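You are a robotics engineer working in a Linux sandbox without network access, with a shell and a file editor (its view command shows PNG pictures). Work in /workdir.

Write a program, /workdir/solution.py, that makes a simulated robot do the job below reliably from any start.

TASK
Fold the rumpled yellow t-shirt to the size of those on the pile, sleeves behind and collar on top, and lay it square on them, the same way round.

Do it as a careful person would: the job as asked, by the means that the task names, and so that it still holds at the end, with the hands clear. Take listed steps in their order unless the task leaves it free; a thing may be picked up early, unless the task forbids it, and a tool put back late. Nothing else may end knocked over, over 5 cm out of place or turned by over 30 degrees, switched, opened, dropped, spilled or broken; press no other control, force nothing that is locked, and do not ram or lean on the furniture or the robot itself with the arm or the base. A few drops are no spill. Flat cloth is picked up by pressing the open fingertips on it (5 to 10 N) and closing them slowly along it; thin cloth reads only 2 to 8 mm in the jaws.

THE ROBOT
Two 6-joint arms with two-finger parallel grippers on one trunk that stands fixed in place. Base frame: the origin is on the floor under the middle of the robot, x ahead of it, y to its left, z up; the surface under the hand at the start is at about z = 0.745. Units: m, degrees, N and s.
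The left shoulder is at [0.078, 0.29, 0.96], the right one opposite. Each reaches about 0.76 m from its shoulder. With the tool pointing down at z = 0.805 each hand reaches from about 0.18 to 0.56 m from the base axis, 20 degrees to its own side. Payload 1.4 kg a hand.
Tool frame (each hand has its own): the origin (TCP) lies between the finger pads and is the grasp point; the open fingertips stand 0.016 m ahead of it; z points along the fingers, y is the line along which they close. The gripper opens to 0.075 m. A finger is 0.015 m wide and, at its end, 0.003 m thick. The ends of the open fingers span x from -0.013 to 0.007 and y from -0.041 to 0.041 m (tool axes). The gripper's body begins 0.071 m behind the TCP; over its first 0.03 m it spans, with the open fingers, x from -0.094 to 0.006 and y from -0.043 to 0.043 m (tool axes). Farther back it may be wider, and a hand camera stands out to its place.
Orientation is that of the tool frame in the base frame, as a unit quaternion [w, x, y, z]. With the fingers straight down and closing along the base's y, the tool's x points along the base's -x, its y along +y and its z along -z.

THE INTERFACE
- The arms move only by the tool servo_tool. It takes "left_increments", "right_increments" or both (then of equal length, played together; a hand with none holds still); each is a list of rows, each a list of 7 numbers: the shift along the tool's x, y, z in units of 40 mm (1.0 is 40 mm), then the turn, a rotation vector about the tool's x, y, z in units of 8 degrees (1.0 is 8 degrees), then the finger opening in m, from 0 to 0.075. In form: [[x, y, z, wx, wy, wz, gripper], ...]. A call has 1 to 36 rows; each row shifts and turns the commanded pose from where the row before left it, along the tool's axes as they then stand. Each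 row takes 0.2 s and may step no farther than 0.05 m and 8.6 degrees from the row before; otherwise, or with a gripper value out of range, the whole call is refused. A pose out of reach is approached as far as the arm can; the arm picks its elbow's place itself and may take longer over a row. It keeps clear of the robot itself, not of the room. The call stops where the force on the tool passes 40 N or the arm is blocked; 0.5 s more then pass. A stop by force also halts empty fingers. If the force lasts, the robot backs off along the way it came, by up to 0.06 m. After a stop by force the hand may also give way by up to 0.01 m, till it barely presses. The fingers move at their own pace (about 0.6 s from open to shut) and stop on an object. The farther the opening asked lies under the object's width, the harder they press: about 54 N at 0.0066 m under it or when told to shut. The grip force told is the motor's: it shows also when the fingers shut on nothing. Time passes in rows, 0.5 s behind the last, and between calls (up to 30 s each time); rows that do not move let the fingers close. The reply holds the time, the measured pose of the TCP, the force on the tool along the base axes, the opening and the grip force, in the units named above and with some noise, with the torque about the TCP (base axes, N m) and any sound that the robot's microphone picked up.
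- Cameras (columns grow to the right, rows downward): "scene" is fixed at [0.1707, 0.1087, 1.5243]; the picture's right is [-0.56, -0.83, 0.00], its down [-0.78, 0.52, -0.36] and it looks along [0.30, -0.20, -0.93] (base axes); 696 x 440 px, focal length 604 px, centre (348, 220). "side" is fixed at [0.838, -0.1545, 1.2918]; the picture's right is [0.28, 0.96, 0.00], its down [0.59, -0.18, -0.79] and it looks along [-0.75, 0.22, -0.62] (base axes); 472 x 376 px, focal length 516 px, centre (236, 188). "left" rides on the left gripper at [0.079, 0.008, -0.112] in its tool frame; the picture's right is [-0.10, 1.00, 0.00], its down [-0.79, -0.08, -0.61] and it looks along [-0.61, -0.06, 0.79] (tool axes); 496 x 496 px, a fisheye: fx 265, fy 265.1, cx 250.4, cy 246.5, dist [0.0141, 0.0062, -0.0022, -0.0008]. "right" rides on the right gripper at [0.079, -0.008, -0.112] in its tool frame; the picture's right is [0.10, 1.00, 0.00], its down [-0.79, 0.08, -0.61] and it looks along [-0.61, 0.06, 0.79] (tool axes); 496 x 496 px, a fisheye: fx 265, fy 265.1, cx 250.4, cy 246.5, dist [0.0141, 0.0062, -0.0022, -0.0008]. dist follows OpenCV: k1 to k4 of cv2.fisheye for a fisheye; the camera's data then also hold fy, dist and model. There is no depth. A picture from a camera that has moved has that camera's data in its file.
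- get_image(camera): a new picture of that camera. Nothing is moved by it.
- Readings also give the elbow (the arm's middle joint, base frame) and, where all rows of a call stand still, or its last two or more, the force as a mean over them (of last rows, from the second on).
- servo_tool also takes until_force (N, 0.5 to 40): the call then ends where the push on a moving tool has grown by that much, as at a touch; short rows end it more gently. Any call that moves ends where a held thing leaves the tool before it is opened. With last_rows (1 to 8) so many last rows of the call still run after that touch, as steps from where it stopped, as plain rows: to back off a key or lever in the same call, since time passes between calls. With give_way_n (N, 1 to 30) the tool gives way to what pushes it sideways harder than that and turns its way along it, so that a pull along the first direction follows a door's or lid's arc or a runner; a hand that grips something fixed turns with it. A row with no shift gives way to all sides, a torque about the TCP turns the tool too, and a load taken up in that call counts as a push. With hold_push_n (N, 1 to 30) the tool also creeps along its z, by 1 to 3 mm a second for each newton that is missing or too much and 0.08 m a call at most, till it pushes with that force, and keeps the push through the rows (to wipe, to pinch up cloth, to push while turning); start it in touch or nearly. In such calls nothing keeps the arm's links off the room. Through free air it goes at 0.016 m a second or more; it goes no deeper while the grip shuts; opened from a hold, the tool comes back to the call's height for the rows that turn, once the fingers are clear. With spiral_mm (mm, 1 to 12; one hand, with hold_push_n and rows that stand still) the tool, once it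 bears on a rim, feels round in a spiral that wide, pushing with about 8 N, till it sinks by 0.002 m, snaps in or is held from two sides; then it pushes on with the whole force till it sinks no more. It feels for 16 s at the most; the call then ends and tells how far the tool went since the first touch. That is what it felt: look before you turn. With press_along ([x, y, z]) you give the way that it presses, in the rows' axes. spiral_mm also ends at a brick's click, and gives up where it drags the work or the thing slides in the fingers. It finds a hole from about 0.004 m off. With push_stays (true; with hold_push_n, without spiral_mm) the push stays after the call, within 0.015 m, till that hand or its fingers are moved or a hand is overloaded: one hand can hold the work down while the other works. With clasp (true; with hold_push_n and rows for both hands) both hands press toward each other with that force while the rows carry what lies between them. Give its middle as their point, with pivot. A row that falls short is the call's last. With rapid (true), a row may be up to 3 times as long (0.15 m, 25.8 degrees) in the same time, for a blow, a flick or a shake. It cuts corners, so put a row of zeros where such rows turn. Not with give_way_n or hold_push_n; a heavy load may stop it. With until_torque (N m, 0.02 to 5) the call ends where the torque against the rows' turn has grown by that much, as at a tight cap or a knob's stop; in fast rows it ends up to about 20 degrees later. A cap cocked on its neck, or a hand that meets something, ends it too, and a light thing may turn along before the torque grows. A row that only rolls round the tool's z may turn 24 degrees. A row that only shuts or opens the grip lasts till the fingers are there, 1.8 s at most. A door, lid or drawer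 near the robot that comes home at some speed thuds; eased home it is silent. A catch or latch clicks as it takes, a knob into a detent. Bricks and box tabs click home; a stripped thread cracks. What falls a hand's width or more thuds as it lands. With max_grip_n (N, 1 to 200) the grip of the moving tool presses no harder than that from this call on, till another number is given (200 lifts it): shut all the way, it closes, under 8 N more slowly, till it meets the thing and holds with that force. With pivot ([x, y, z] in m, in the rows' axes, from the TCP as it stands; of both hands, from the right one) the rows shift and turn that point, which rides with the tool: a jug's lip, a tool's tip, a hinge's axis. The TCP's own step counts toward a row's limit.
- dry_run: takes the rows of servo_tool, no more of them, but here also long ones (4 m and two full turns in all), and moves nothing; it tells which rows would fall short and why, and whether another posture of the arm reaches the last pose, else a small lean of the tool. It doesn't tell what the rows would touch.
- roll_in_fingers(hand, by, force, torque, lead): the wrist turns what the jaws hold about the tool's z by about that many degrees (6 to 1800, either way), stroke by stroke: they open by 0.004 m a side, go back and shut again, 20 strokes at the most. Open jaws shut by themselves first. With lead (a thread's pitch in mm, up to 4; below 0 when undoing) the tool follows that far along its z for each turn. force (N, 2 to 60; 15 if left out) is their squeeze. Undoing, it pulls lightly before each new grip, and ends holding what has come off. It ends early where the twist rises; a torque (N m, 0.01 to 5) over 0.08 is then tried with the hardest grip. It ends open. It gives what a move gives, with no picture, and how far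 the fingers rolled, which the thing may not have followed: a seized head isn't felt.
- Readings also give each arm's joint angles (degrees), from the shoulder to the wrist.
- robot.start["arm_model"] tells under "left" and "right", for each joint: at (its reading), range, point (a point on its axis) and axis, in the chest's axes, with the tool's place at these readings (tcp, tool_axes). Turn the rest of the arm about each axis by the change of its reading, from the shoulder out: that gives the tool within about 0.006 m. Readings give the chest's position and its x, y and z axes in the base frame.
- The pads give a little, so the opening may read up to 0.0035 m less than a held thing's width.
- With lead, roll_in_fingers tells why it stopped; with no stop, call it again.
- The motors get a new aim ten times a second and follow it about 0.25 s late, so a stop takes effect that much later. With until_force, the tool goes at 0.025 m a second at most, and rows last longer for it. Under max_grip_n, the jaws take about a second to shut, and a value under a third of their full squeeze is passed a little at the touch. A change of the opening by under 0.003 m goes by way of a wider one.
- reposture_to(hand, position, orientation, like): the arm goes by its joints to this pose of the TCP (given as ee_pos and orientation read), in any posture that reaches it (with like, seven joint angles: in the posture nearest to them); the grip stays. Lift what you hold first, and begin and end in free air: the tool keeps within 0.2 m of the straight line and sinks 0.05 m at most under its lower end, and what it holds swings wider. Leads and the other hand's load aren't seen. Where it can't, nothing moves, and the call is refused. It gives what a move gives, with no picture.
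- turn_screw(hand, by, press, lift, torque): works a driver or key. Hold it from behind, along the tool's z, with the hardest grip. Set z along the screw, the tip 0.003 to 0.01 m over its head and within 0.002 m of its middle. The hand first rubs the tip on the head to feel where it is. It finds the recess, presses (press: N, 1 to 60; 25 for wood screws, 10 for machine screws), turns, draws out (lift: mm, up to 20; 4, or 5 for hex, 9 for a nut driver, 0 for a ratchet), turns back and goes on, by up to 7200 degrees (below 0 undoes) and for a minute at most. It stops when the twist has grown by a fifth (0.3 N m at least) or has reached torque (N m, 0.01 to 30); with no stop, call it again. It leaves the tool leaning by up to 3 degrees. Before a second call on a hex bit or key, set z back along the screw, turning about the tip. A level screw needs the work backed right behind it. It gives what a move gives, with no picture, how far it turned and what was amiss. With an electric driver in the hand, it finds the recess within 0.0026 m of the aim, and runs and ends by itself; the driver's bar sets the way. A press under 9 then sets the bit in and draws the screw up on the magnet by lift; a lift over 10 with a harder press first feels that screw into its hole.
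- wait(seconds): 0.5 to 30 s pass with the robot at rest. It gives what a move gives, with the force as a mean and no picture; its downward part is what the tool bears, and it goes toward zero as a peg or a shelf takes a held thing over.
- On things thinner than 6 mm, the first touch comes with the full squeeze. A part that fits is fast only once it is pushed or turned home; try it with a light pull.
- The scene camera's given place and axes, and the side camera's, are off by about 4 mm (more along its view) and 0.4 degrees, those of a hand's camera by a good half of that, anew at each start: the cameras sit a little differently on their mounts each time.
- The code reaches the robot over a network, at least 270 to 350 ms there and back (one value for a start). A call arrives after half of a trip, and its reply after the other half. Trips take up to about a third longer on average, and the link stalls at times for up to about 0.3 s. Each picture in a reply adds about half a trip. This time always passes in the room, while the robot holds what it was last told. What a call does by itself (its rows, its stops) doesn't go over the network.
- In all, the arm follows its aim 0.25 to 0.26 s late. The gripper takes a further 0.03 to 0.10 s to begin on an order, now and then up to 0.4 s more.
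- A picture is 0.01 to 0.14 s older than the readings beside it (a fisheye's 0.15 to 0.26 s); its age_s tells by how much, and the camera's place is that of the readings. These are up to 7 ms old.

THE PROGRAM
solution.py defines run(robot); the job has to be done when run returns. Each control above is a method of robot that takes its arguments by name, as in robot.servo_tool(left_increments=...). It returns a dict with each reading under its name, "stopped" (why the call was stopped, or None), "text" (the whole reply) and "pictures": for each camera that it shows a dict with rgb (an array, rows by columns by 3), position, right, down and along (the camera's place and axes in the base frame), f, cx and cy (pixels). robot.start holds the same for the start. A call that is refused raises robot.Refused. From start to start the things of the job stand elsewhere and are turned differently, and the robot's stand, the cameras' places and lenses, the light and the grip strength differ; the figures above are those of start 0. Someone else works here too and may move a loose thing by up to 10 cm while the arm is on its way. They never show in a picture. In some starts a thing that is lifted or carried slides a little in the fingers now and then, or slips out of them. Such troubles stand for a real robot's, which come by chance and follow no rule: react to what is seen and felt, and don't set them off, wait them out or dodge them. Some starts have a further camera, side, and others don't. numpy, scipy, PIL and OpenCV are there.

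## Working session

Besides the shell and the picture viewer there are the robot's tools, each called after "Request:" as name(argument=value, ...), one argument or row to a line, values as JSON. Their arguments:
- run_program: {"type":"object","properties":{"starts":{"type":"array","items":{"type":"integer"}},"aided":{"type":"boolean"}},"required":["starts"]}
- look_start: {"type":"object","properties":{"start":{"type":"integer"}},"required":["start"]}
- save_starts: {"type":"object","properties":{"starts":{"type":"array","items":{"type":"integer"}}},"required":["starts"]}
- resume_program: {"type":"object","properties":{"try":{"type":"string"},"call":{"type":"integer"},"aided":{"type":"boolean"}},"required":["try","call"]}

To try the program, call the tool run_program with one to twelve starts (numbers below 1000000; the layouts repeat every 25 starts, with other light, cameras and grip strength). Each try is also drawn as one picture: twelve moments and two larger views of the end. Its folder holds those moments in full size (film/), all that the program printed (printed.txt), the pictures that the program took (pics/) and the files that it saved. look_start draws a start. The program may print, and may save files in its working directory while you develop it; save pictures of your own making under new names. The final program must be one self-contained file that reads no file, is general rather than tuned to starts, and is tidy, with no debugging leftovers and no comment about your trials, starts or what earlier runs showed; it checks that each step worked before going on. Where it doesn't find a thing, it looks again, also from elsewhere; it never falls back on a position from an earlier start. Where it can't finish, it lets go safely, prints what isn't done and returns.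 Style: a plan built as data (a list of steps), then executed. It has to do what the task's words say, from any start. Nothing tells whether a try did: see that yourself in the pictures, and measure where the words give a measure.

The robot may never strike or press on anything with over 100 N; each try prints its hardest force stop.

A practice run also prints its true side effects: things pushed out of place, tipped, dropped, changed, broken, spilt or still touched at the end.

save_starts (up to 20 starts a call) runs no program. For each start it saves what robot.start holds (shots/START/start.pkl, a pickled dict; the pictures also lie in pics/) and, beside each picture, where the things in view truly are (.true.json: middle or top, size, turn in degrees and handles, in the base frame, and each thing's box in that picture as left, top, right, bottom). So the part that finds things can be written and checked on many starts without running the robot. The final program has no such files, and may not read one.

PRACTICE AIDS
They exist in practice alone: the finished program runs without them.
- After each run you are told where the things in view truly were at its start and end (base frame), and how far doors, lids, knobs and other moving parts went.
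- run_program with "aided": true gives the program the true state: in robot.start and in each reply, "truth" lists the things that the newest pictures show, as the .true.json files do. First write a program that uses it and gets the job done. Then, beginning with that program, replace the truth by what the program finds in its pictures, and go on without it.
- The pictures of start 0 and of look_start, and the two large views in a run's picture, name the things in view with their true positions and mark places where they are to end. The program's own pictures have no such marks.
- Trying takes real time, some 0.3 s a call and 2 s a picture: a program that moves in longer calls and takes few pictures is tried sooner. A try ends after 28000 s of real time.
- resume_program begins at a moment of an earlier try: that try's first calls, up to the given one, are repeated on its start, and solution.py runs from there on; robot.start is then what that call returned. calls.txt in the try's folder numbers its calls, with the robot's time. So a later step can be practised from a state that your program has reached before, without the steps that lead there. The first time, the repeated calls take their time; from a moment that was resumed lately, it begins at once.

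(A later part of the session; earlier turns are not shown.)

View /workdir/pics/v.jpg

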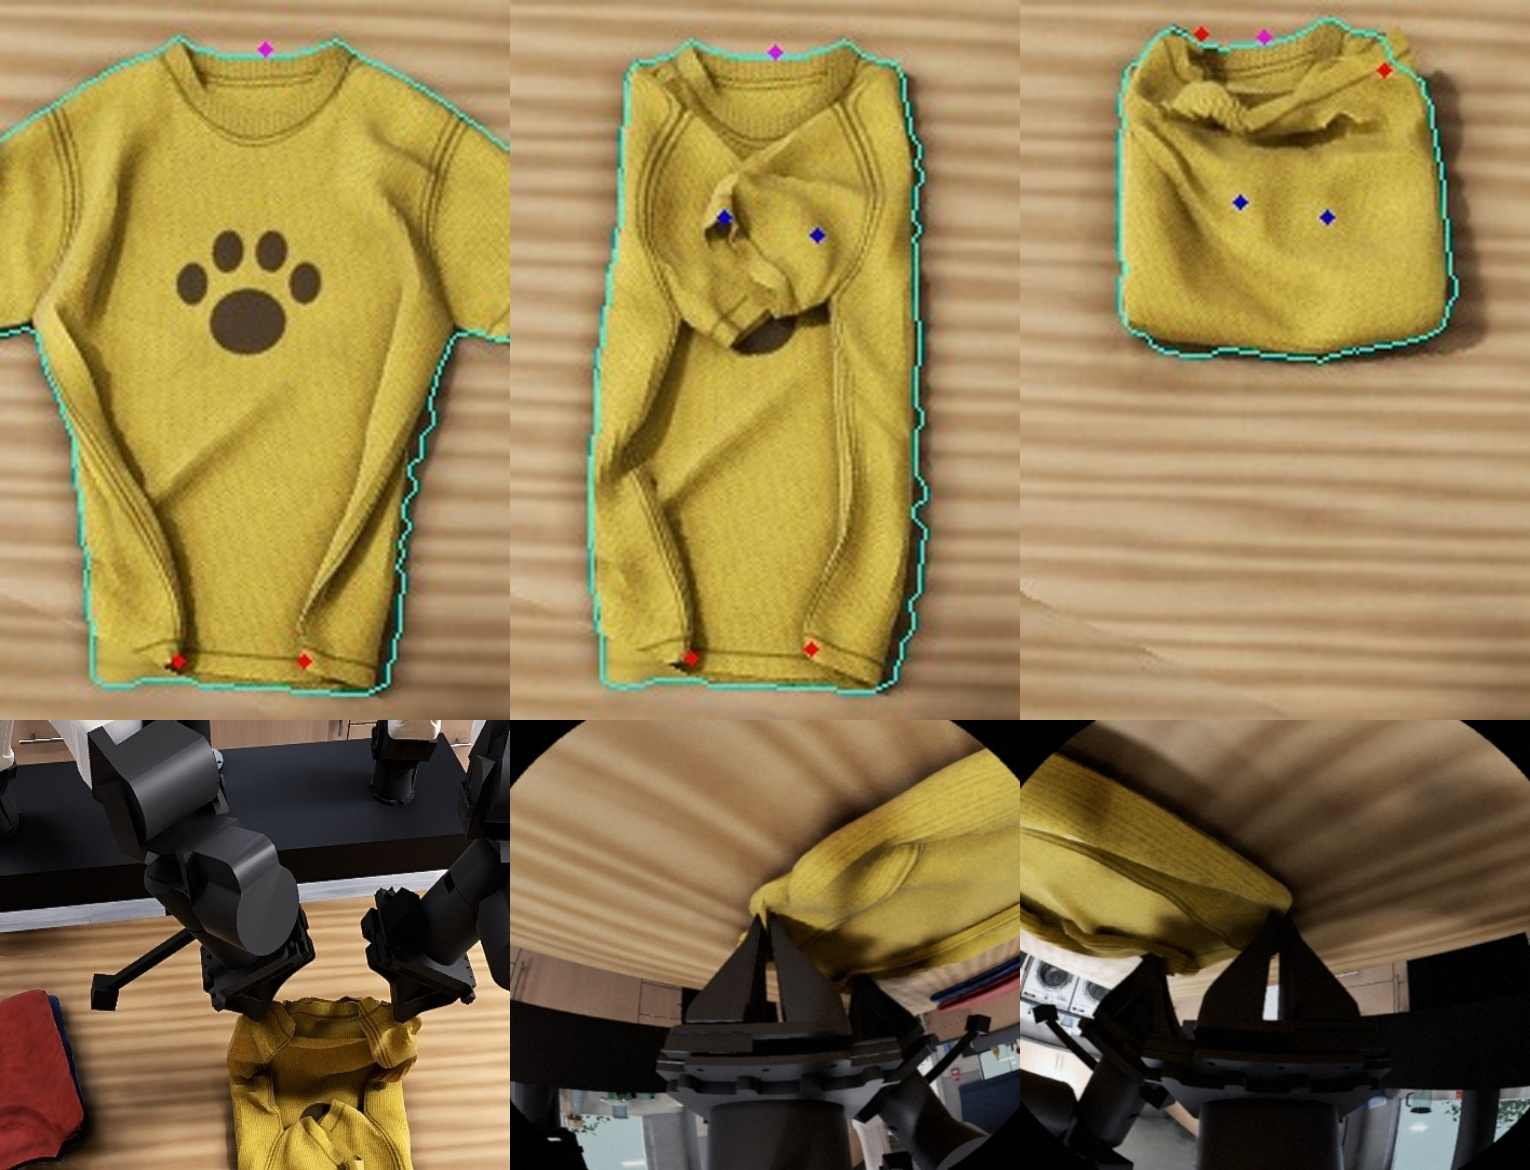

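```bash
cd /workdir; ls; ls dev runs; wc -l dev/*.py solution.py; cat dev/core.py
```

```text
dev
pics
runs
shots
solution.py
start0
dev:
__pycache__
act.py
core.py
dbg.py
fake.py
ft.py
kin.py
lib0.py
lib1.py
m_left.png
m_right.png
m_scene.png
mont.py
reg.pkl
reg.py
s.png
sheet.py
shirt.py
surv.py
t1.py
t2.py
t3.py
t4.py
vis.py

runs:
002_start0
004_start0
004_start1
004_start6
004_start7
005_start0
005_start1
005_start10
005_start11
005_start2
005_start3
005_start4
005_start5
005_start6
005_start7
005_start8
005_start9
006_start0
007_start0
007_start1
007_start10
007_start5
007_start6
007_start7
008_start25
008_start26
008_start30
008_start31
008_start32
008_start35
009_start0
010_start26
011_start26
012_start0
013_start26
014_start26
  183 dev/act.py
  424 dev/core.py
   39 dev/dbg.py
   34 dev/fake.py
   13 dev/ft.py
   41 dev/kin.py
   48 dev/lib0.py
   70 dev/lib1.py
   20 dev/mont.py
   73 dev/reg.py
   15 dev/sheet.py
   63 dev/shirt.py
   22 dev/surv.py
   16 dev/t1.py
   13 dev/t2.py
   57 dev/t3.py
   17 dev/t4.py
   17 dev/vis.py
   55 solution.py
 1220 total
from dataclasses import dataclass

import cv2
import numpy as np
from scipy import ndimage
from scipy.optimize import least_squares
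from scipy.spatial.transform import Rotation
from dbg import log, save, keep  #dbg

HANDS = ("left", "right")
TABLE = 0.745               # height of the table top
TIP = 0.016                 # the fingertips stand this far ahead of the TCP
TOUCH = TABLE + TIP         # height of the TCP when the fingertips touch the table
UP = np.array([0.0, 0.0, 1.0])


# ---------------------------------------------------------------- geometry

def unit(v):
    return np.asarray(v, float) / (np.linalg.norm(v) + 1e-12)


def across(v):
    """The plane vector v, turned a quarter to the left."""
    return np.array([-v[1], v[0]])


def heading(v):
    return float(np.degrees(np.arctan2(v[1], v[0])))


def direction(degrees):
    return np.array([np.cos(np.radians(degrees)), np.sin(np.radians(degrees))])


def wrap(degrees, period=360.0):
    return (degrees + period / 2) % period - period / 2


def at(xy, z):
    return np.array([xy[0], xy[1], z], float)


def turn(rotvec):
    return cv2.Rodrigues(np.asarray(rotvec, float))[0]


def turn_between(a, b):
    """The rotation vector, in base axes, that takes orientation a to b."""
    return Rotation.from_matrix(b @ a.T).as_rotvec()


def tool(head=0.0, pitch=0.0, roll=0.0):
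    """Fingers down, rolled about themselves, then pitched toward the heading."""
    angles = Rotation.from_euler("ZYZ", [head, -pitch, roll], degrees=True)
    return angles.as_matrix() @ np.diag([-1.0, 1.0, -1.0])


# ---------------------------------------------------------------- arms

class Arm:
    """One arm's kinematics, and how far its true pose lies from its readings."""

    JOINTS = [0, 1, 3, 4, 5, 6]
    MARGIN = np.radians([3, 3, 10, 2.5, 3, 4])
    # Spread of the unknown errors: joints, base tilt and shift, camera mount turn and shift.
    SPREAD = np.r_[[0.04] * 6, [0.006] * 2, [0.005] * 3, [0.004] * 3, [0.002] * 3]

    def __init__(self, name, start):
        model, chest = start["arm_model"][name], np.array([0.0, 0.0, 0.96])
        self.name = name
        self.zero = np.radians(model["at"])[self.JOINTS]
        limits = np.radians(model["range"])[self.JOINTS]
        self.low, self.high = limits[:, 0] + self.MARGIN, limits[:, 1] - self.MARGIN
        self.points = np.array(model["point"])[self.JOINTS] + chest
        self.axes = np.array([unit(a) for a in np.array(model["axis"])[self.JOINTS]])
        self.tcp = np.array(model["tcp"]) + chest
        self.frame = Rotation.from_matrix(np.array(model["tool_axes"]).T).as_matrix()
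        self.base = self.points[0, :2]
        self.errors, self.doubt = np.zeros(len(self.SPREAD)), np.diag(self.SPREAD ** 2)
        self.read(start)
        self.take_reading_as_command()
        self.grip = 0.075 if self.width > 0.02 else 0.0

    def read(self, reply):
        w, x, y, z = reply[f"{self.name}_orientation"]
        self.reading = (np.array(reply[f"{self.name}_ee_pos"]), Rotation.from_quat([x, y, z, w]).as_matrix())
        self.angles = np.radians(reply[f"{self.name}_joint angles"])[self.JOINTS]
        self.width = reply[f"{self.name}_gripper_width"]
        self.force = np.array(reply[f"{self.name}_contact_force"])

    def take_reading_as_command(self):
        self.command, self.goal = self.reading, self.angles.copy()

    def chain(self, q):
        """Position and axes of the tool, and points and axes of the joints, by the plain model."""
        rot, shift, points, axes = np.eye(3), np.zeros(3), [], []
        for point, axis, angle in zip(self.points, self.axes, q - self.zero):
            points.append(rot @ point + shift)
            axes.append(rot @ axis)
            rot = rot @ turn(axis * angle)
            shift = points[-1] - rot @ point
        return rot @ self.tcp + shift, rot @ self.frame, np.array(points), np.array(axes)

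    def true_chain(self, q):
        p, r, points, axes = self.chain(q + self.errors[:6])
        tilt = turn([*self.errors[6:8], 0.0])
        shift = self.points[0] - tilt @ self.points[0] + self.errors[8:11]
        return tilt @ p + shift, tilt @ r, points @ tilt.T + shift, axes @ tilt.T

    def pose(self):
        return self.true_chain(self.angles)[:2]

    def aim(self):
        return self.true_chain(self.goal)[:2]

    def bearing(self, p):
        return heading(np.asarray(p)[:2] - self.base)

    def reach(self, p):
        return float(np.linalg.norm(np.asarray(p)[:2] - self.base))

    def solve(self, p, r, q=None, rounds=25):
        """Joint readings that bring the tool to p, turned as nearly like r as the joints allow."""
        q = np.clip(self.goal if q is None else q, self.low, self.high)
        for _ in range(rounds):
            here, frame, points, axes = self.true_chain(q)
            weigh = np.diag([0.03, 0.012, 0.02]) @ frame.T
            miss = np.r_[p - here, weigh @ turn_between(frame, r)]
            jac = np.vstack([np.cross(axes, here - points).T, weigh @ axes.T])
            free = np.ones(6, bool)
            for _ in range(3):
                j = jac * free
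                step = np.linalg.solve(j.T @ j + 2e-5 * np.eye(6), j.T @ miss)
                stuck = (q <= self.low) & (step < 0) | (q >= self.high) & (step > 0)
                if not stuck.any():
                    break
                free &= ~stuck
            q = np.clip(q + step * min(1.0, 0.3 / (np.abs(step).max() + 1e-9)), self.low, self.high)
            if np.abs(step).max() < 5e-4:
                break
        return q

    def posture(self, p, r):
        """As solve, but starting from the posture that points the arm at p."""
        bearing = self.bearing(p)
        along = r[:, 2] @ at(direction(bearing), 0.0)
        level = tool(bearing, np.degrees(np.arctan2(along, -r[2, 2])))
        roll = np.arctan2(r[:, 0] @ level[:, 1], r[:, 0] @ level[:, 0])
        q = self.solve(p, level, np.array([np.radians(bearing) * self.axes[0][2], 0.6, 1.7, 0.7, 1.57, 0.0]), 12)
        q[5] += roll * np.sign(self.axes[5] @ self.frame[:, 2])
        return self.solve(p, r, q, 30)

    def true_camera(self, picture):
        """The hand camera's picture with its true place and axes."""
        (p0, r0), (p, r) = self.reading, self.pose()
        rot = r @ turn(self.errors[11:14]) @ r0.T
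        place = p + r @ (r0.T @ (picture["position"] - p0) + self.errors[14:17])
        return dict(picture, position=place, **{k: rot @ picture[k] for k in ("right", "down", "along")})

    def learn(self, place, correction, doubt):
        """Take in that the camera, thought to be at place, was found turned and shifted."""
        _, r, points, axes = self.true_chain(self.angles)
        eye = np.eye(3)

        def about(axis, point):
            return np.r_[axis, np.cross(axis, place - point)]

        def along(axis):
            return np.r_[0.0, 0.0, 0.0, axis]

        effect = np.array([about(a, p) for a, p in zip(axes, points)] + [about(a, points[0]) for a in eye[:2]]
                          + [along(a) for a in eye] + [about(a, place) for a in r.T] + [along(a) for a in r.T]).T
        expected = effect @ self.doubt @ effect.T + doubt
        surprise = correction @ np.linalg.solve(expected, correction)
        log('learn', self.name, np.degrees(correction[:3]).round(1), (correction[3:] * 1000).round(), round(surprise, 1))  #dbg
        if surprise > 45:
            return False
        gain = self.doubt @ effect.T @ np.linalg.inv(expected)
        self.errors = self.errors + gain @ correction
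        self.doubt = self.doubt - gain @ effect @ self.doubt
        return True


@dataclass
class To:
    """Where one hand is to be at the end of a leg; what is None stays as it is."""
    p: object = None
    r: object = None
    grip: object = None


@dataclass
class Leg:
    """One straight piece of a movement of one hand or both."""
    hands: dict
    step: float = 0.04      # metres a row at most
    rows: int = 1           # rows at least


class Body:
    """Both arms: turns legs into rows, plays them and takes pictures."""

    def __init__(self, robot):
        self.robot = robot
        self.arms = {h: Arm(h, robot.start) for h in HANDS}

    def _postures(self, legs, hands):
        """For every row: each hand's joint angles and grip."""
        now = {h: (self.arms[h].goal, self.arms[h].grip) for h in hands}
        for leg in legs:
            tracks, count = {}, leg.rows
            for h in hands:
                arm, (q, grip), to = self.arms[h], now[h], leg.hands.get(h, To())
                p, r = arm.true_chain(q)[:2]
                last = q
                if to.p is not None or to.r is not None:
                    last = arm.posture(p if to.p is None else np.asarray(to.p, float), r if to.r is None else to.r)
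                end, frame = arm.true_chain(last)[:2]
                angle = max(np.linalg.norm(turn_between(r, frame)), abs(last - q)[4:].max())
                tracks[h] = (p, end, q, last, grip, grip if to.grip is None else to.grip)
                count = max(count, int(np.ceil(np.linalg.norm(end - p) / leg.step)),
                            int(np.ceil(np.degrees(angle) / max(8.0, 200 * leg.step))))
            for share in np.arange(1, count + 1) / count:
                for h, (p, end, q, last, grip, last_grip) in tracks.items():
                    between = q + share * (last - q)
                    frame = self.arms[h].true_chain(between)[1]
                    now[h] = (self.arms[h].solve(p + share * (end - p), frame, between), grip + share * (last_grip - grip))
                yield dict(now)

    def move(self, *legs):
        """Play the legs in as few calls as may be; False if the robot stopped on the way."""
        rapid = any(leg.step > 0.05 for leg in legs)
        hands = [h for h in HANDS if any(h in leg.hands for leg in legs)]
        pose = {h: self.arms[h].command for h in hands}
        scale = 3.0 if rapid else 1.0
        plan = []
        for posture in self._postures(legs, hands):
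            ends = {h: self.arms[h].chain(posture[h][0])[:2] for h in hands}
            swing = {h: turn_between(pose[h][1], ends[h][1]) for h in hands}
            parts = int(max(max(np.linalg.norm(ends[h][0] - pose[h][0]) / 0.0495,
                                np.degrees(np.linalg.norm(swing[h])) / 8.55) for h in hands) / scale) + 1
            shift = {h: (ends[h][0] - pose[h][0]) / parts for h in hands}
            for _ in range(parts):
                row = {}
                for h in hands:
                    p, r = pose[h]
                    numbers = [*(r.T @ shift[h] / 0.04), *(np.degrees(r.T @ swing[h]) / parts / 8),
                               min(max(posture[h][1], 0.0), 0.075)]
                    pose[h] = (p + shift[h], turn(swing[h] / parts) @ r)
                    row[h] = ([float(v) for v in numbers], pose[h], posture[h][0])
                plan.append(row)
        for first in range(0, len(plan), 36):
            if not self._play(plan[first:first + 36], rapid):
                return False
        return True

    def _play(self, plan, rapid):
        rows = {f"{h}_increments": [row[h][0] for row in plan] for h in plan[0]}
        reply = self.robot.servo_tool(**rows, **({"rapid": True} if rapid else {}))
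        cut_short = bool(reply["stopped"]) or "out of reach" in reply["text"]
        for h, arm in self.arms.items():
            arm.read(reply)
            if h in plan[-1]:
                numbers, arm.command, arm.goal = plan[-1][h]
                arm.grip = numbers[6]
                if cut_short:
                    arm.take_reading_as_command()
        keep(self, reply, plan)  #dbg
        return not cut_short

    def picture(self, camera):
        reply = self.robot.get_image(camera=camera)
        picture = reply["pictures"][camera]
        picture = self.arms[camera].true_camera(picture) if camera in self.arms else picture
        keep(self, reply, picture=picture, camera=camera)  #dbg
        return picture


# ---------------------------------------------------------------- the table seen from above

CELL = 0.002                        # metres a cell of the map
CORNER = np.array([0.86, 0.62])     # x and y of the map's first cell; rows run to -x, columns to -y
SHAPE = (380, 570)


def to_cell(xy):
    """Column and row on the map."""
    return ((CORNER - np.asarray(xy)[..., :2]) / CELL)[..., ::-1]


def to_table(cell):
    return CORNER - np.asarray(cell, float)[..., ::-1] * CELL


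def cells_of(mask):
    """Table places of a mask's cells."""
    return CORNER - np.argwhere(mask) * CELL


def sample(image, cells):
    cells = np.asarray(cells, np.float32)
    flat = cells.reshape(-1, cells.shape[-2], 2)
    return cv2.remap(image, flat, None, cv2.INTER_LINEAR).reshape(cells.shape[:-1])


def disc(radius):
    size = 2 * int(round(radius / CELL)) + 1
    return cv2.getStructuringElement(cv2.MORPH_ELLIPSE, (size, size))


def morph(mask, operation, radius):
    return cv2.morphologyEx(mask.astype(np.uint8), operation, disc(radius)) > 0


def largest(mask):
    labels, count = ndimage.label(mask)
    return labels == 1 + np.argmax(np.bincount(labels.ravel())[1:]) if count else mask


def project(picture, points):
    """Pixel places of points in the base frame."""
    axes = np.array([picture["right"], picture["down"], picture["along"]])
    x, y, z = np.moveaxis((points - picture["position"]) @ axes.T, -1, 0)
    if picture.get("model") == "fisheye":
        off = np.hypot(x, y) + 1e-9
        angle = np.arctan2(off, z)
        bent = angle * np.polyval([*picture["dist"][::-1], 1.0], angle ** 2)
        scale = np.where(angle < 1.05, bent / off, 1e4)
    else:
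        scale = 1 / np.maximum(z, 1e-4)
    return np.stack([picture["cx"] + picture["f"] * x * scale,
                     picture["cy"] + picture.get("fy", picture["f"]) * y * scale], -1)


class View:
    """A picture laid onto the plane at height z, with its cells sorted by colour."""

    def __init__(self, picture, z=TABLE):
        self.picture, self.z = picture, z
        grid = to_table(np.stack(np.meshgrid(np.arange(SHAPE[1]), np.arange(SHAPE[0])), -1))
        grid = np.dstack([grid, np.full(SHAPE, z)])
        pixels = project(picture, grid).astype(np.float32)
        self.rgb = cv2.remap(np.ascontiguousarray(picture["rgb"]), pixels, None, cv2.INTER_LINEAR)
        inside = ((pixels > 1) & (pixels < np.array(picture["rgb"].shape[1::-1]) - 2)).all(-1)
        rays = np.linalg.norm(grid - picture["position"], axis=-1)
        self.blur = rays ** 2 / (picture["position"][2] - z) / picture["f"]     # metres a pixel, at worst
        red, green, blue = np.moveaxis(cv2.GaussianBlur(self.rgb.astype(np.float32), (0, 0), 0.8) + 8, -1, 0)
        warm, golden = np.log(red / green), np.log(green / blue)
        tint = golden - 1.5 * warm
        woody = inside & (red > 70) & (warm > 0.05) & (warm < 0.55) & (golden > 0.2) & (abs(tint) < 0.32)
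        woody = woody if woody.any() else np.ones(SHAPE, bool)
        tint -= np.median(tint[woody])
        self.light = np.log(red + green + blue)
        self.yellow = inside & (tint > 0.24) & (golden > 0.35) & (red > 36)
        self.wood = (inside & (abs(tint) < 0.17) & (golden > 0.6 * np.median(golden[woody]))
                     & (red > 0.4 * np.median(red[woody])))
        self.red = inside & (warm > 0.62) & (tint < -0.6) & (red > 45)
        self.blue = inside & (warm < -0.05) & (golden < -0.15)
        self.inside = inside

    def grain(self):
        """The wood's grain at even contrast, and where it is seen."""
        seen = morph(morph(self.wood, cv2.MORPH_CLOSE, CELL), cv2.MORPH_ERODE, 0.006).astype(np.float32)

        def smooth(image, sigma):
            return cv2.GaussianBlur(image * seen, (0, 0), sigma) / (cv2.GaussianBlur(seen, (0, 0), sigma) + 1e-3)

        detail = smooth(self.light, 1.0) - smooth(self.light, 5.0)
        return detail / np.sqrt(smooth(detail ** 2, 10.0) + 1e-4) * seen, seen > 0


def match_grain(view, reference, span):
    """The turn and shift of a camera that lay its view of the grain on the reference's, and their doubt."""
    (grain, seen), (wanted, known) = view.grain(), reference
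    usable = np.argwhere(seen & known & (view.blur < 0.005))
    if len(usable) < 3000:
        return None
    rows, columns = usable[np.random.default_rng(0).choice(len(usable), 4000)].T
    place, values = view.picture["position"], grain[rows, columns]
    rays = np.c_[to_table(np.c_[columns, rows]), np.full(len(rows), TABLE)] - place
    pivot = place + 0.13 * view.picture["along"]

    def found(rot, shift, count=None):
        origin = (pivot + (place - pivot) @ np.swapaxes(rot, -1, -2) + shift)[..., None, :]
        turned = rays[:count] @ np.swapaxes(rot, -1, -2)
        return sample(wanted, to_cell(origin + turned * (TABLE - origin[..., 2:]) / turned[..., 2:]))

    def misfit(x):
        return np.r_[found(turn(x[:3]), x[3:]) - values, x[3:] / 0.006]

    def slope(x):
        return np.array([(misfit(x + e) - misfit(x - e)) / (2 * e.sum()) for e in np.diag([2e-3] * 3 + [1e-3] * 3)]).T

    ticks = np.radians(np.arange(-span, span + 0.01, 0.7))
    turns = np.stack(np.meshgrid(ticks, ticks, ticks), -1).reshape(-1, 3)
    scores = np.concatenate([found(Rotation.from_rotvec(part).as_matrix(), 0.0, 500) @ values[:500]
                             for part in np.array_split(turns, len(turns) // 1000 + 1)])
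    guesses = []
    for guess in turns[np.argsort(-scores)[:300]]:
        if len(guesses) < 8 and all(np.linalg.norm(guess - other) > np.radians(1.5) for other in guesses):
            guesses.append(guess)
    fits = [least_squares(misfit, np.r_[g, 0, 0, 0], slope, x_scale=[1, 1, 1, 0.4, 0.4, 0.4], max_nfev=20)
            for g in guesses]
    best = min(fits, key=lambda fit: fit.cost)
    agreement = np.corrcoef(found(turn(best.x[:3]), best.x[3:]), values)[0, 1]
    log('grain', round(agreement, 2), len(usable))  #dbg
    if not agreement > 0.72:
        return None
    to_camera = np.eye(6)
    to_camera[3:, :3] = np.cross(np.eye(3), place - pivot).T
    doubt = np.linalg.inv(best.jac.T @ best.jac) * 4 + np.diag(np.r_[[0.0022] * 3, [0.0013] * 3] ** 2)
    return to_camera @ best.x, to_camera @ doubt @ to_camera.T


def shirt_mask(views):
    """Cells that some view shows yellow and hardly any shows as bare table."""
    votes, against = np.zeros(SHAPE), np.zeros(SHAPE)
    for view in views:
        weight = 1 / np.maximum(view.blur, 0.0015) ** 2
        votes += weight * view.yellow
        against += weight * (view.wood | view.red | view.blue)
    mask = morph(votes > 2.0 * against, cv2.MORPH_OPEN, 0.004)
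    return ndimage.binary_fill_holes(largest(morph(mask, cv2.MORPH_CLOSE, 0.004)))
```

```bash
cd /workdir; cat dev/shirt.py dev/act.py
```

```text
from core import *

# Half the flat shirt's outline: (to the side of its middle, down from the top of the collar).
HALF = np.array([(0.0, 0.010), (0.035, 0.008), (0.052, 0.0), (0.135, 0.040), (0.245, 0.106), (0.200, 0.184),
                 (0.160, 0.183), (0.160, 0.425), (0.0, 0.425)])
OUTLINE = np.vstack([HALF, HALF[-2:0:-1] * [-1, 1]])


@dataclass
class Frame:
    """Where a garment lies: the top of its collar, and the heading from hem to collar."""
    top: np.ndarray
    head: float

    @property
    def up(self):
        return direction(self.head)

    @property
    def left(self):
        return across(self.up)

    def place(self, side, down):
        return self.top + np.multiply.outer(side, self.left) - np.multiply.outer(down, self.up)

    def measure(self, xy):
        return (xy - self.top) @ self.left, (self.top - xy) @ self.up


def fill(polygon):
    canvas = np.zeros(SHAPE, np.uint8)
    cv2.fillPoly(canvas, [np.round(to_cell(polygon) * 16).astype(np.int32)], 1, shift=4)
    return canvas > 0


def signed_distance(mask):
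    inside = mask.astype(np.uint8)
    return CELL * (cv2.distanceTransform(1 - inside, cv2.DIST_L2, 5) - cv2.distanceTransform(inside, cv2.DIST_L2, 5))


def along_outline(polygon, gap=0.008):
    ends = np.roll(polygon, -1, 0)
    return np.vstack([np.linspace(a, b, max(int(np.linalg.norm(b - a) / gap), 1), endpoint=False) for a, b in zip(polygon, ends)])


def fit_flat(mask):
    """The flat shirt's outline laid on the mask: its frame and the share that they have in common."""
    distance, rim, middle = signed_distance(mask), along_outline(OUTLINE), cells_of(mask).mean(0)

    def misfit(x):
        return sample(distance, to_cell(Frame(x[:2], x[2]).place(*rim.T)))

    def slope(x):
        return np.array([(misfit(x + e) - misfit(x - e)) / (2 * e.sum()) for e in np.diag([0.002, 0.002, 0.5])]).T

    best = (0.0, None)
    for head in range(0, 360, 30):
        x = least_squares(misfit, np.r_[middle + 0.2 * direction(head), head], slope, loss="cauchy", f_scale=0.008,
                          x_scale=[1, 1, 250], max_nfev=25).x
        frame = Frame(x[:2], wrap(x[2]))
        shape = fill(frame.place(*OUTLINE.T))
        best = max(best, ((shape & mask).sum() / (shape | mask).sum(), frame), key=lambda b: b[0])
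    return best[1], best[0]
from core import *
import dbg

FAST = 0.10
PARK = {"left": To([0.17, 0.47, 1.02], tool(35, 15)), "right": To([0.17, -0.47, 1.02], tool(-35, 15))}
LOOK = {"left": To([0.37, 0.37, 1.10], tool(-30, 22, -60), 0.0), "right": To([0.37, -0.16, 1.10], tool(30, 22, 60), 0.0)}
SIGHTS = [
    LOOK,
    {"left": To([0.25, 0.26, 0.96], tool(-60, 15)), "right": To([0.30, -0.28, 0.96], tool(60, 15))},
    {"left": To([0.55, 0.20, 0.92], tool(-15, 20, -30)), "right": To([0.53, -0.12, 0.92], tool(20, 20, 30))},
    {"left": To([0.36, 0.16, 0.96], tool(0, 10, 20)), "right": To([0.30, -0.08, 0.90], tool(10, 5, -10))},
]

class Cell:
    def __init__(self, robot, resume=None):
        self.body = dbg.restore(Body, robot, *resume) if resume else Body(robot)
        self.arms = self.body.arms; self.move = self.body.move
    def calibrate(self):
        self.move(Leg({h: To(t.p, t.r, 0.0) for h, t in PARK.items()}, FAST))
        scene = View(self.body.picture("scene")); self.reference = scene.grain()
        learnt = dict.fromkeys(HANDS, 0)
        for sight in SIGHTS:
            self.move(Leg(sight, FAST), Leg({}, rows=2))
            for h, arm in self.arms.items():
                view = View(self.body.picture(h))
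                found = match_grain(view, self.reference, 3.5 if learnt[h] else 8.4)
                if found: learnt[h] += arm.learn(view.picture["position"], *found)
        for h, arm in self.arms.items(): log('errors', h, learnt[h], np.degrees(arm.errors[:8]).round(1), (arm.errors[8:11]*1000).round())
    def survey(self, name='survey', before=(), z=TABLE+0.003, cams=("scene", "left", "right")):
        if not self.move(*before, Leg(LOOK, FAST)): self.move(Leg(LOOK))
        views = [View(self.body.picture(c), z) for c in cams]
        mask = shirt_mask(views); dbg.truth()
        save(name, draw(views, mask))
        return views, mask
    def pinch_pose(self, hand, xy, closing):
        """Tool axes for a pinch with both fingertips level, closing as nearly as may be along the given way."""
        arm = self.arms[hand]
        bearing, reach = arm.bearing(xy), arm.reach(xy)
        options = []
        for head in bearing + np.arange(-100, 101, 5):
            facing = np.cos(np.radians(head - bearing))
            short = reach + 0.043 * (facing - 1) - 0.45
            pitch = max(short, 0.0) / (0.0047 * max(facing, 0.01))
            if pitch < 48 and (xy[0] > 0.28 or abs(head) < 25 + (xy[0] - 0.22) * 1000):
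                options.append((abs(wrap(head + 90 - heading(closing), 180)) + 0.5 * pitch + 0.1 * abs(head - bearing), head, pitch))
        for _, head, pitch in sorted(options)[:12]:
            r = tool(head, pitch); p = at(xy, TABLE) - TIP*r[:, 2]
            q = arm.posture(p + 0.03*UP, r)
            here, frame = arm.true_chain(q)[:2]
            if np.linalg.norm(here-p-0.03*UP) < 0.002 and np.linalg.norm(turn_between(r, frame)) < 0.06:
                return p, r
        return None
    def pinch_legs(self, poses, opening=0.055, above=0.09, press=1.0, close=4):
        depth = {h: press*np.interp(self.arms[h].reach(poses[h][0]), [0.25, 0.55], [0.010, 0.019]) for h in poses}
        return [Leg({h: To(p+above*UP, r, opening) for h, (p, r) in poses.items()}, FAST), Leg({h: To(p+(above-0.01)*UP) for h, (p, r) in poses.items()}),
                  Leg({h: To(p+0.012*UP, r) for h, (p, r) in poses.items()}),
                  Leg({h: To(p-depth[h]*UP, r) for h, (p, r) in poses.items()}, rows=2),
                  Leg({h: To(p-(depth[h]-0.002)*UP, r, 0.0) for h, (p, r) in poses.items()}, rows=close)]
    def pinch(self, targets, **k):
        poses = {h: self.pinch_pose(h, *t) for h, t in targets.items()}
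        log('pinch', {h: (np.round(t[0], 3).tolist(), round(heading(t[1]))) for h, t in targets.items()})
        if any(v is None for v in poses.values()): log('unreachable', targets); return False
        self.move(*self.pinch_legs(poses, **k))
        return all(self.arms[h].width > 0.0008 for h in poses)
    def let_go(self, hands, rise=0.08):
        return [Leg({h: To(self.arms[h].aim()[0]+0.002*UP, grip=0.045) for h in hands}, rows=3), Leg({h: To(self.arms[h].pose()[0]+rise*UP) for h in hands})]

def draw(views, mask=None, marks=()):
    num = np.zeros(SHAPE+(3,), np.float32); den = np.zeros(SHAPE, np.float32)+1e-9
    for v in views:
        w = ((0.001/np.maximum(v.blur, 0.001))**4*v.inside*np.where(morph(v.yellow|v.wood|v.red, cv2.MORPH_CLOSE, 0.016), 1, 1e-4)).astype(np.float32)
        num += w[..., None]*v.rgb; den += w
    im = (num/den[..., None]).astype(np.uint8)
    if mask is not None:
        cv2.drawContours(im, cv2.findContours(morph(mask,cv2.MORPH_DILATE,0.002).astype(np.uint8), cv2.RETR_EXTERNAL, cv2.CHAIN_APPROX_NONE)[0], -1, (0, 255, 255), 1)
    t = dbg.ST['truth']
    if t:
        for i, c in enumerate(t['own_corners']+[t['neck']]):
            cv2.circle(im, tuple(int(v) for v in to_cell(c)), 2, [(255,0,0),(255,0,0),(0,0,255),(0,0,255),(255,0,255)][i], -1)
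    for m in marks: cv2.drawMarker(im, tuple(int(v) for v in to_cell(m)), (0,255,0), cv2.MARKER_CROSS, 9)
    return im

def tip_of(mask, toward, inset=0.02):
    pts = cells_of(mask); d = unit(toward); s = pts@d
    tip = pts[s > s.max()-0.003].mean(0); tip = pts[np.argmin(np.linalg.norm(pts-tip, axis=1))]
    near = pts[np.linalg.norm(pts-tip, axis=1) < 0.05]
    inward = unit(near.mean(0)-tip)
    return tip+inset*inward, across(inward)

def shake(poses, amp=0.05, times=2):
    legs = []
    for _ in range(times):
        legs += [Leg({h: To(np.array(t.p)-amp*UP) for h, t in poses.items()}, step=0.14), Leg({h: To(t.p) for h, t in poses.items()}, step=0.14)]
    return legs

def string_out(cell, mask, toward, do_shake=True):
    if not cell.pinch({'left': tip_of(mask, toward)}): return cell.let_go(['left']), False
    p = cell.arms['left'].pose()[0]
    top = {'left': To([0.47, -0.03, 1.30], tool(-39, 85))}
    ok = cell.move(Leg({'left': To(p+0.10*UP), 'right': To([0.22, -0.40, 1.05], tool(-20, 15, 50))}, 0.07), Leg(top, 0.07), *(shake(top, 0.08) if do_shake else [Leg({})]),
              Leg({'left': To([0.32, 0.36, 0.84], tool(-10, 10, 0))}, 0.06), Leg({'left': To([0.30, 0.41, 0.785], tool(0, 0, 0))}))
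    ok = ok and cell.arms['left'].width > 0.0008
    return cell.let_go(['left']), ok

def spread(cell, a, b, width, do_shake=True, length=0.38, yc=0.12, near=0.25, look=False):
    if not cell.pinch({'left': a, 'right': b}): return cell.let_go(HANDS), False
    P = {h: cell.arms[h].pose()[0] for h in HANDS}
    def both(x, z, pitch, w=width): return {h: To([x, yc+s*w/2, z], tool(cell.arms[h].bearing([x, yc+s*w/2])*0.7, pitch)) for h, s in zip(HANDS, (1, -1))}
    top = TABLE+length+0.05
    ok = cell.move(Leg({h: To(P[h]+0.08*UP) for h in HANDS}, 0.06), Leg(both(0.47, top, 60), 0.06), *(shake(both(0.47, top, 60), 0.07) if do_shake else [Leg({})]))
    if look: cell.body.picture('left'); cell.body.picture('right'); cell.body.picture('scene'); dbg.truth()
    ok = ok and cell.move(Leg(both(0.69, top-0.04, 82), 0.06), Leg(both(near+0.06, 0.83, 5), 0.05), Leg(both(near, 0.785, 0)))
    ok = ok and all(cell.arms[h].width > 0.0008 for h in HANDS)
    return cell.let_go(HANDS), ok

def both(cell, x, z, pitch, w, yc):
    return {h: To([x, yc+s*w/2, z], tool(cell.arms[h].bearing([x, yc+s*w/2])*min(pitch/60, 0.8), pitch)) for h, s in zip(HANDS, (1, -1))}

def lay(cell, a, b, width, length=0.42, yc=0.13, near=0.24, opening=0.05):
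    if not cell.pinch({'left': a, 'right': b}, opening=opening): return cell.let_go(HANDS), False
    P = {h: cell.arms[h].pose()[0] for h in HANDS}
    top = TABLE+length+0.03
    high = both(cell, 0.62, top+0.03, 80, width, yc)
    ok = cell.move(Leg({h: To(P[h]+0.08*UP) for h in HANDS}, 0.06), Leg(high, 0.07), *shake(high, 0.06),
                   Leg(both(cell, 0.70, top, 85, width, yc), rows=2), Leg({}, rows=1),
                   Leg(both(cell, near+0.07, 0.79, 5, width, yc), 0.05), Leg(both(cell, near, 0.772, 0, width, yc), 0.025))
    ok = ok and all(cell.arms[h].width > 0.0008 for h in HANDS)
    return cell.let_go(HANDS), ok

def arc(hand, start, end, z_end, height, r0, r1=None, n=6, step=0.035):
    """legs carrying the fingertips from start over to end"""
    legs = []
    r1 = r0 if r1 is None else r1
    for t in np.arange(1, n+1)/n:
        s = (1-np.cos(np.pi*t))/2; s = 0.6*s+0.4*t
        r = turn(t*turn_between(r0, r1))@r0
        tip = at(start+(end-start)*s, TABLE+(z_end-TABLE)*t+height*np.sin(np.pi*t))
        legs.append(Leg({hand: To(tip-TIP*r[:, 2], r)}, step))
    return legs

def tip(arm):
    p, r = arm.pose(); return p+TIP*r[:, 2]

def facing(closing, lean=0.0, tilt=0.0, camera=None):
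    """Fingers down, closing along the given way; lean swings the tips away from the camera's side, tilt swings them along closing."""
    y = at(unit(closing), 0.0); x = np.cross(y, -UP)
    if camera is not None and x[:2]@camera < 0: x, y, tilt = -x, -y, -tilt
    return np.array([x, y, -UP]).T @ turn([-np.radians(tilt), 0, 0]) @ turn([0, -np.radians(lean), 0])

def edge_legs(cell, grips, opening=0.04, depth=0.028, shift=0.6, press=1.0, above=0.07, close=4):
    """grips: hand -> (point on the edge, way into the cloth, tool axes)"""
    rows = {}
    for h, (edge, inward, r) in grips.items():
        way = at(unit(inward), 0.0); slope = abs(r[2, 1]); span = opening*abs(r[:, 1]@way)
        centre = at(edge, TABLE) + (depth - span/2)*way
        low = centre + slope*opening/2*UP - TIP*r[:, 2]
        sink = press*np.interp(cell.arms[h].reach(edge), [0.25, 0.55], [0.010, 0.019])*UP
        rows[h] = (low, sink, low + shift*span/2*way - slope*opening/2*UP - sink, r)
    return [Leg({h: To(p+above*UP, r, opening) for h, (p, s, e, r) in rows.items()}, FAST),
            Leg({h: To(p+(above-0.01)*UP, r) for h, (p, s, e, r) in rows.items()}),
            Leg({h: To(p+0.012*UP, r) for h, (p, s, e, r) in rows.items()}),
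            Leg({h: To(p-s, r) for h, (p, s, e, r) in rows.items()}, rows=2),
            Leg({h: To(e, r, 0.0) for h, (p, s, e, r) in rows.items()}, rows=close)]

def tips_to(r, xy, z, grip=None):
    return To(at(xy, z)-TIP*r[:, 2], r, grip)

def over(cell, ends, height, z_end, sweep=0.045, n=6, opening=0.035):
    """ends: hand -> (place, tool axes); carry over in an arc, let go and stroke the end flat"""
    legs = []; S = {h: tip(cell.arms[h])[:2] for h in ends}; R0 = {h: cell.arms[h].aim()[1] for h in ends}
    for t in np.arange(1, n+1)/n:
        s = 0.3*(1-np.cos(np.pi*t))+0.4*t
        legs.append(Leg({h: tips_to(turn(t*turn_between(R0[h], r))@R0[h], S[h]+(e-S[h])*s, TABLE+(z_end-TABLE)*t+height*np.sin(np.pi*t)) for h, (e, r) in ends.items()}, 0.035))
    W = {h: unit(e-S[h]) for h, (e, r) in ends.items()}
    return legs+[Leg({h: tips_to(r, e+0.008*W[h], z_end+0.004, opening) for h, (e, r) in ends.items()}, rows=3),
                 Leg({h: tips_to(r, e+(0.008+sweep)*W[h], z_end+0.002) for h, (e, r) in ends.items()}, 0.02),
                 Leg({h: tips_to(r, e+(0.018+sweep)*W[h], z_end+0.07) for h, (e, r) in ends.items()})]

def peek(cell, name, cams=('side',)):
    for cam in cams:
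        try: save(name+'_'+cam, cell.body.picture(cam)['rgb'])
        except Exception as e: log('nopic', e)
    dbg.truth()
```

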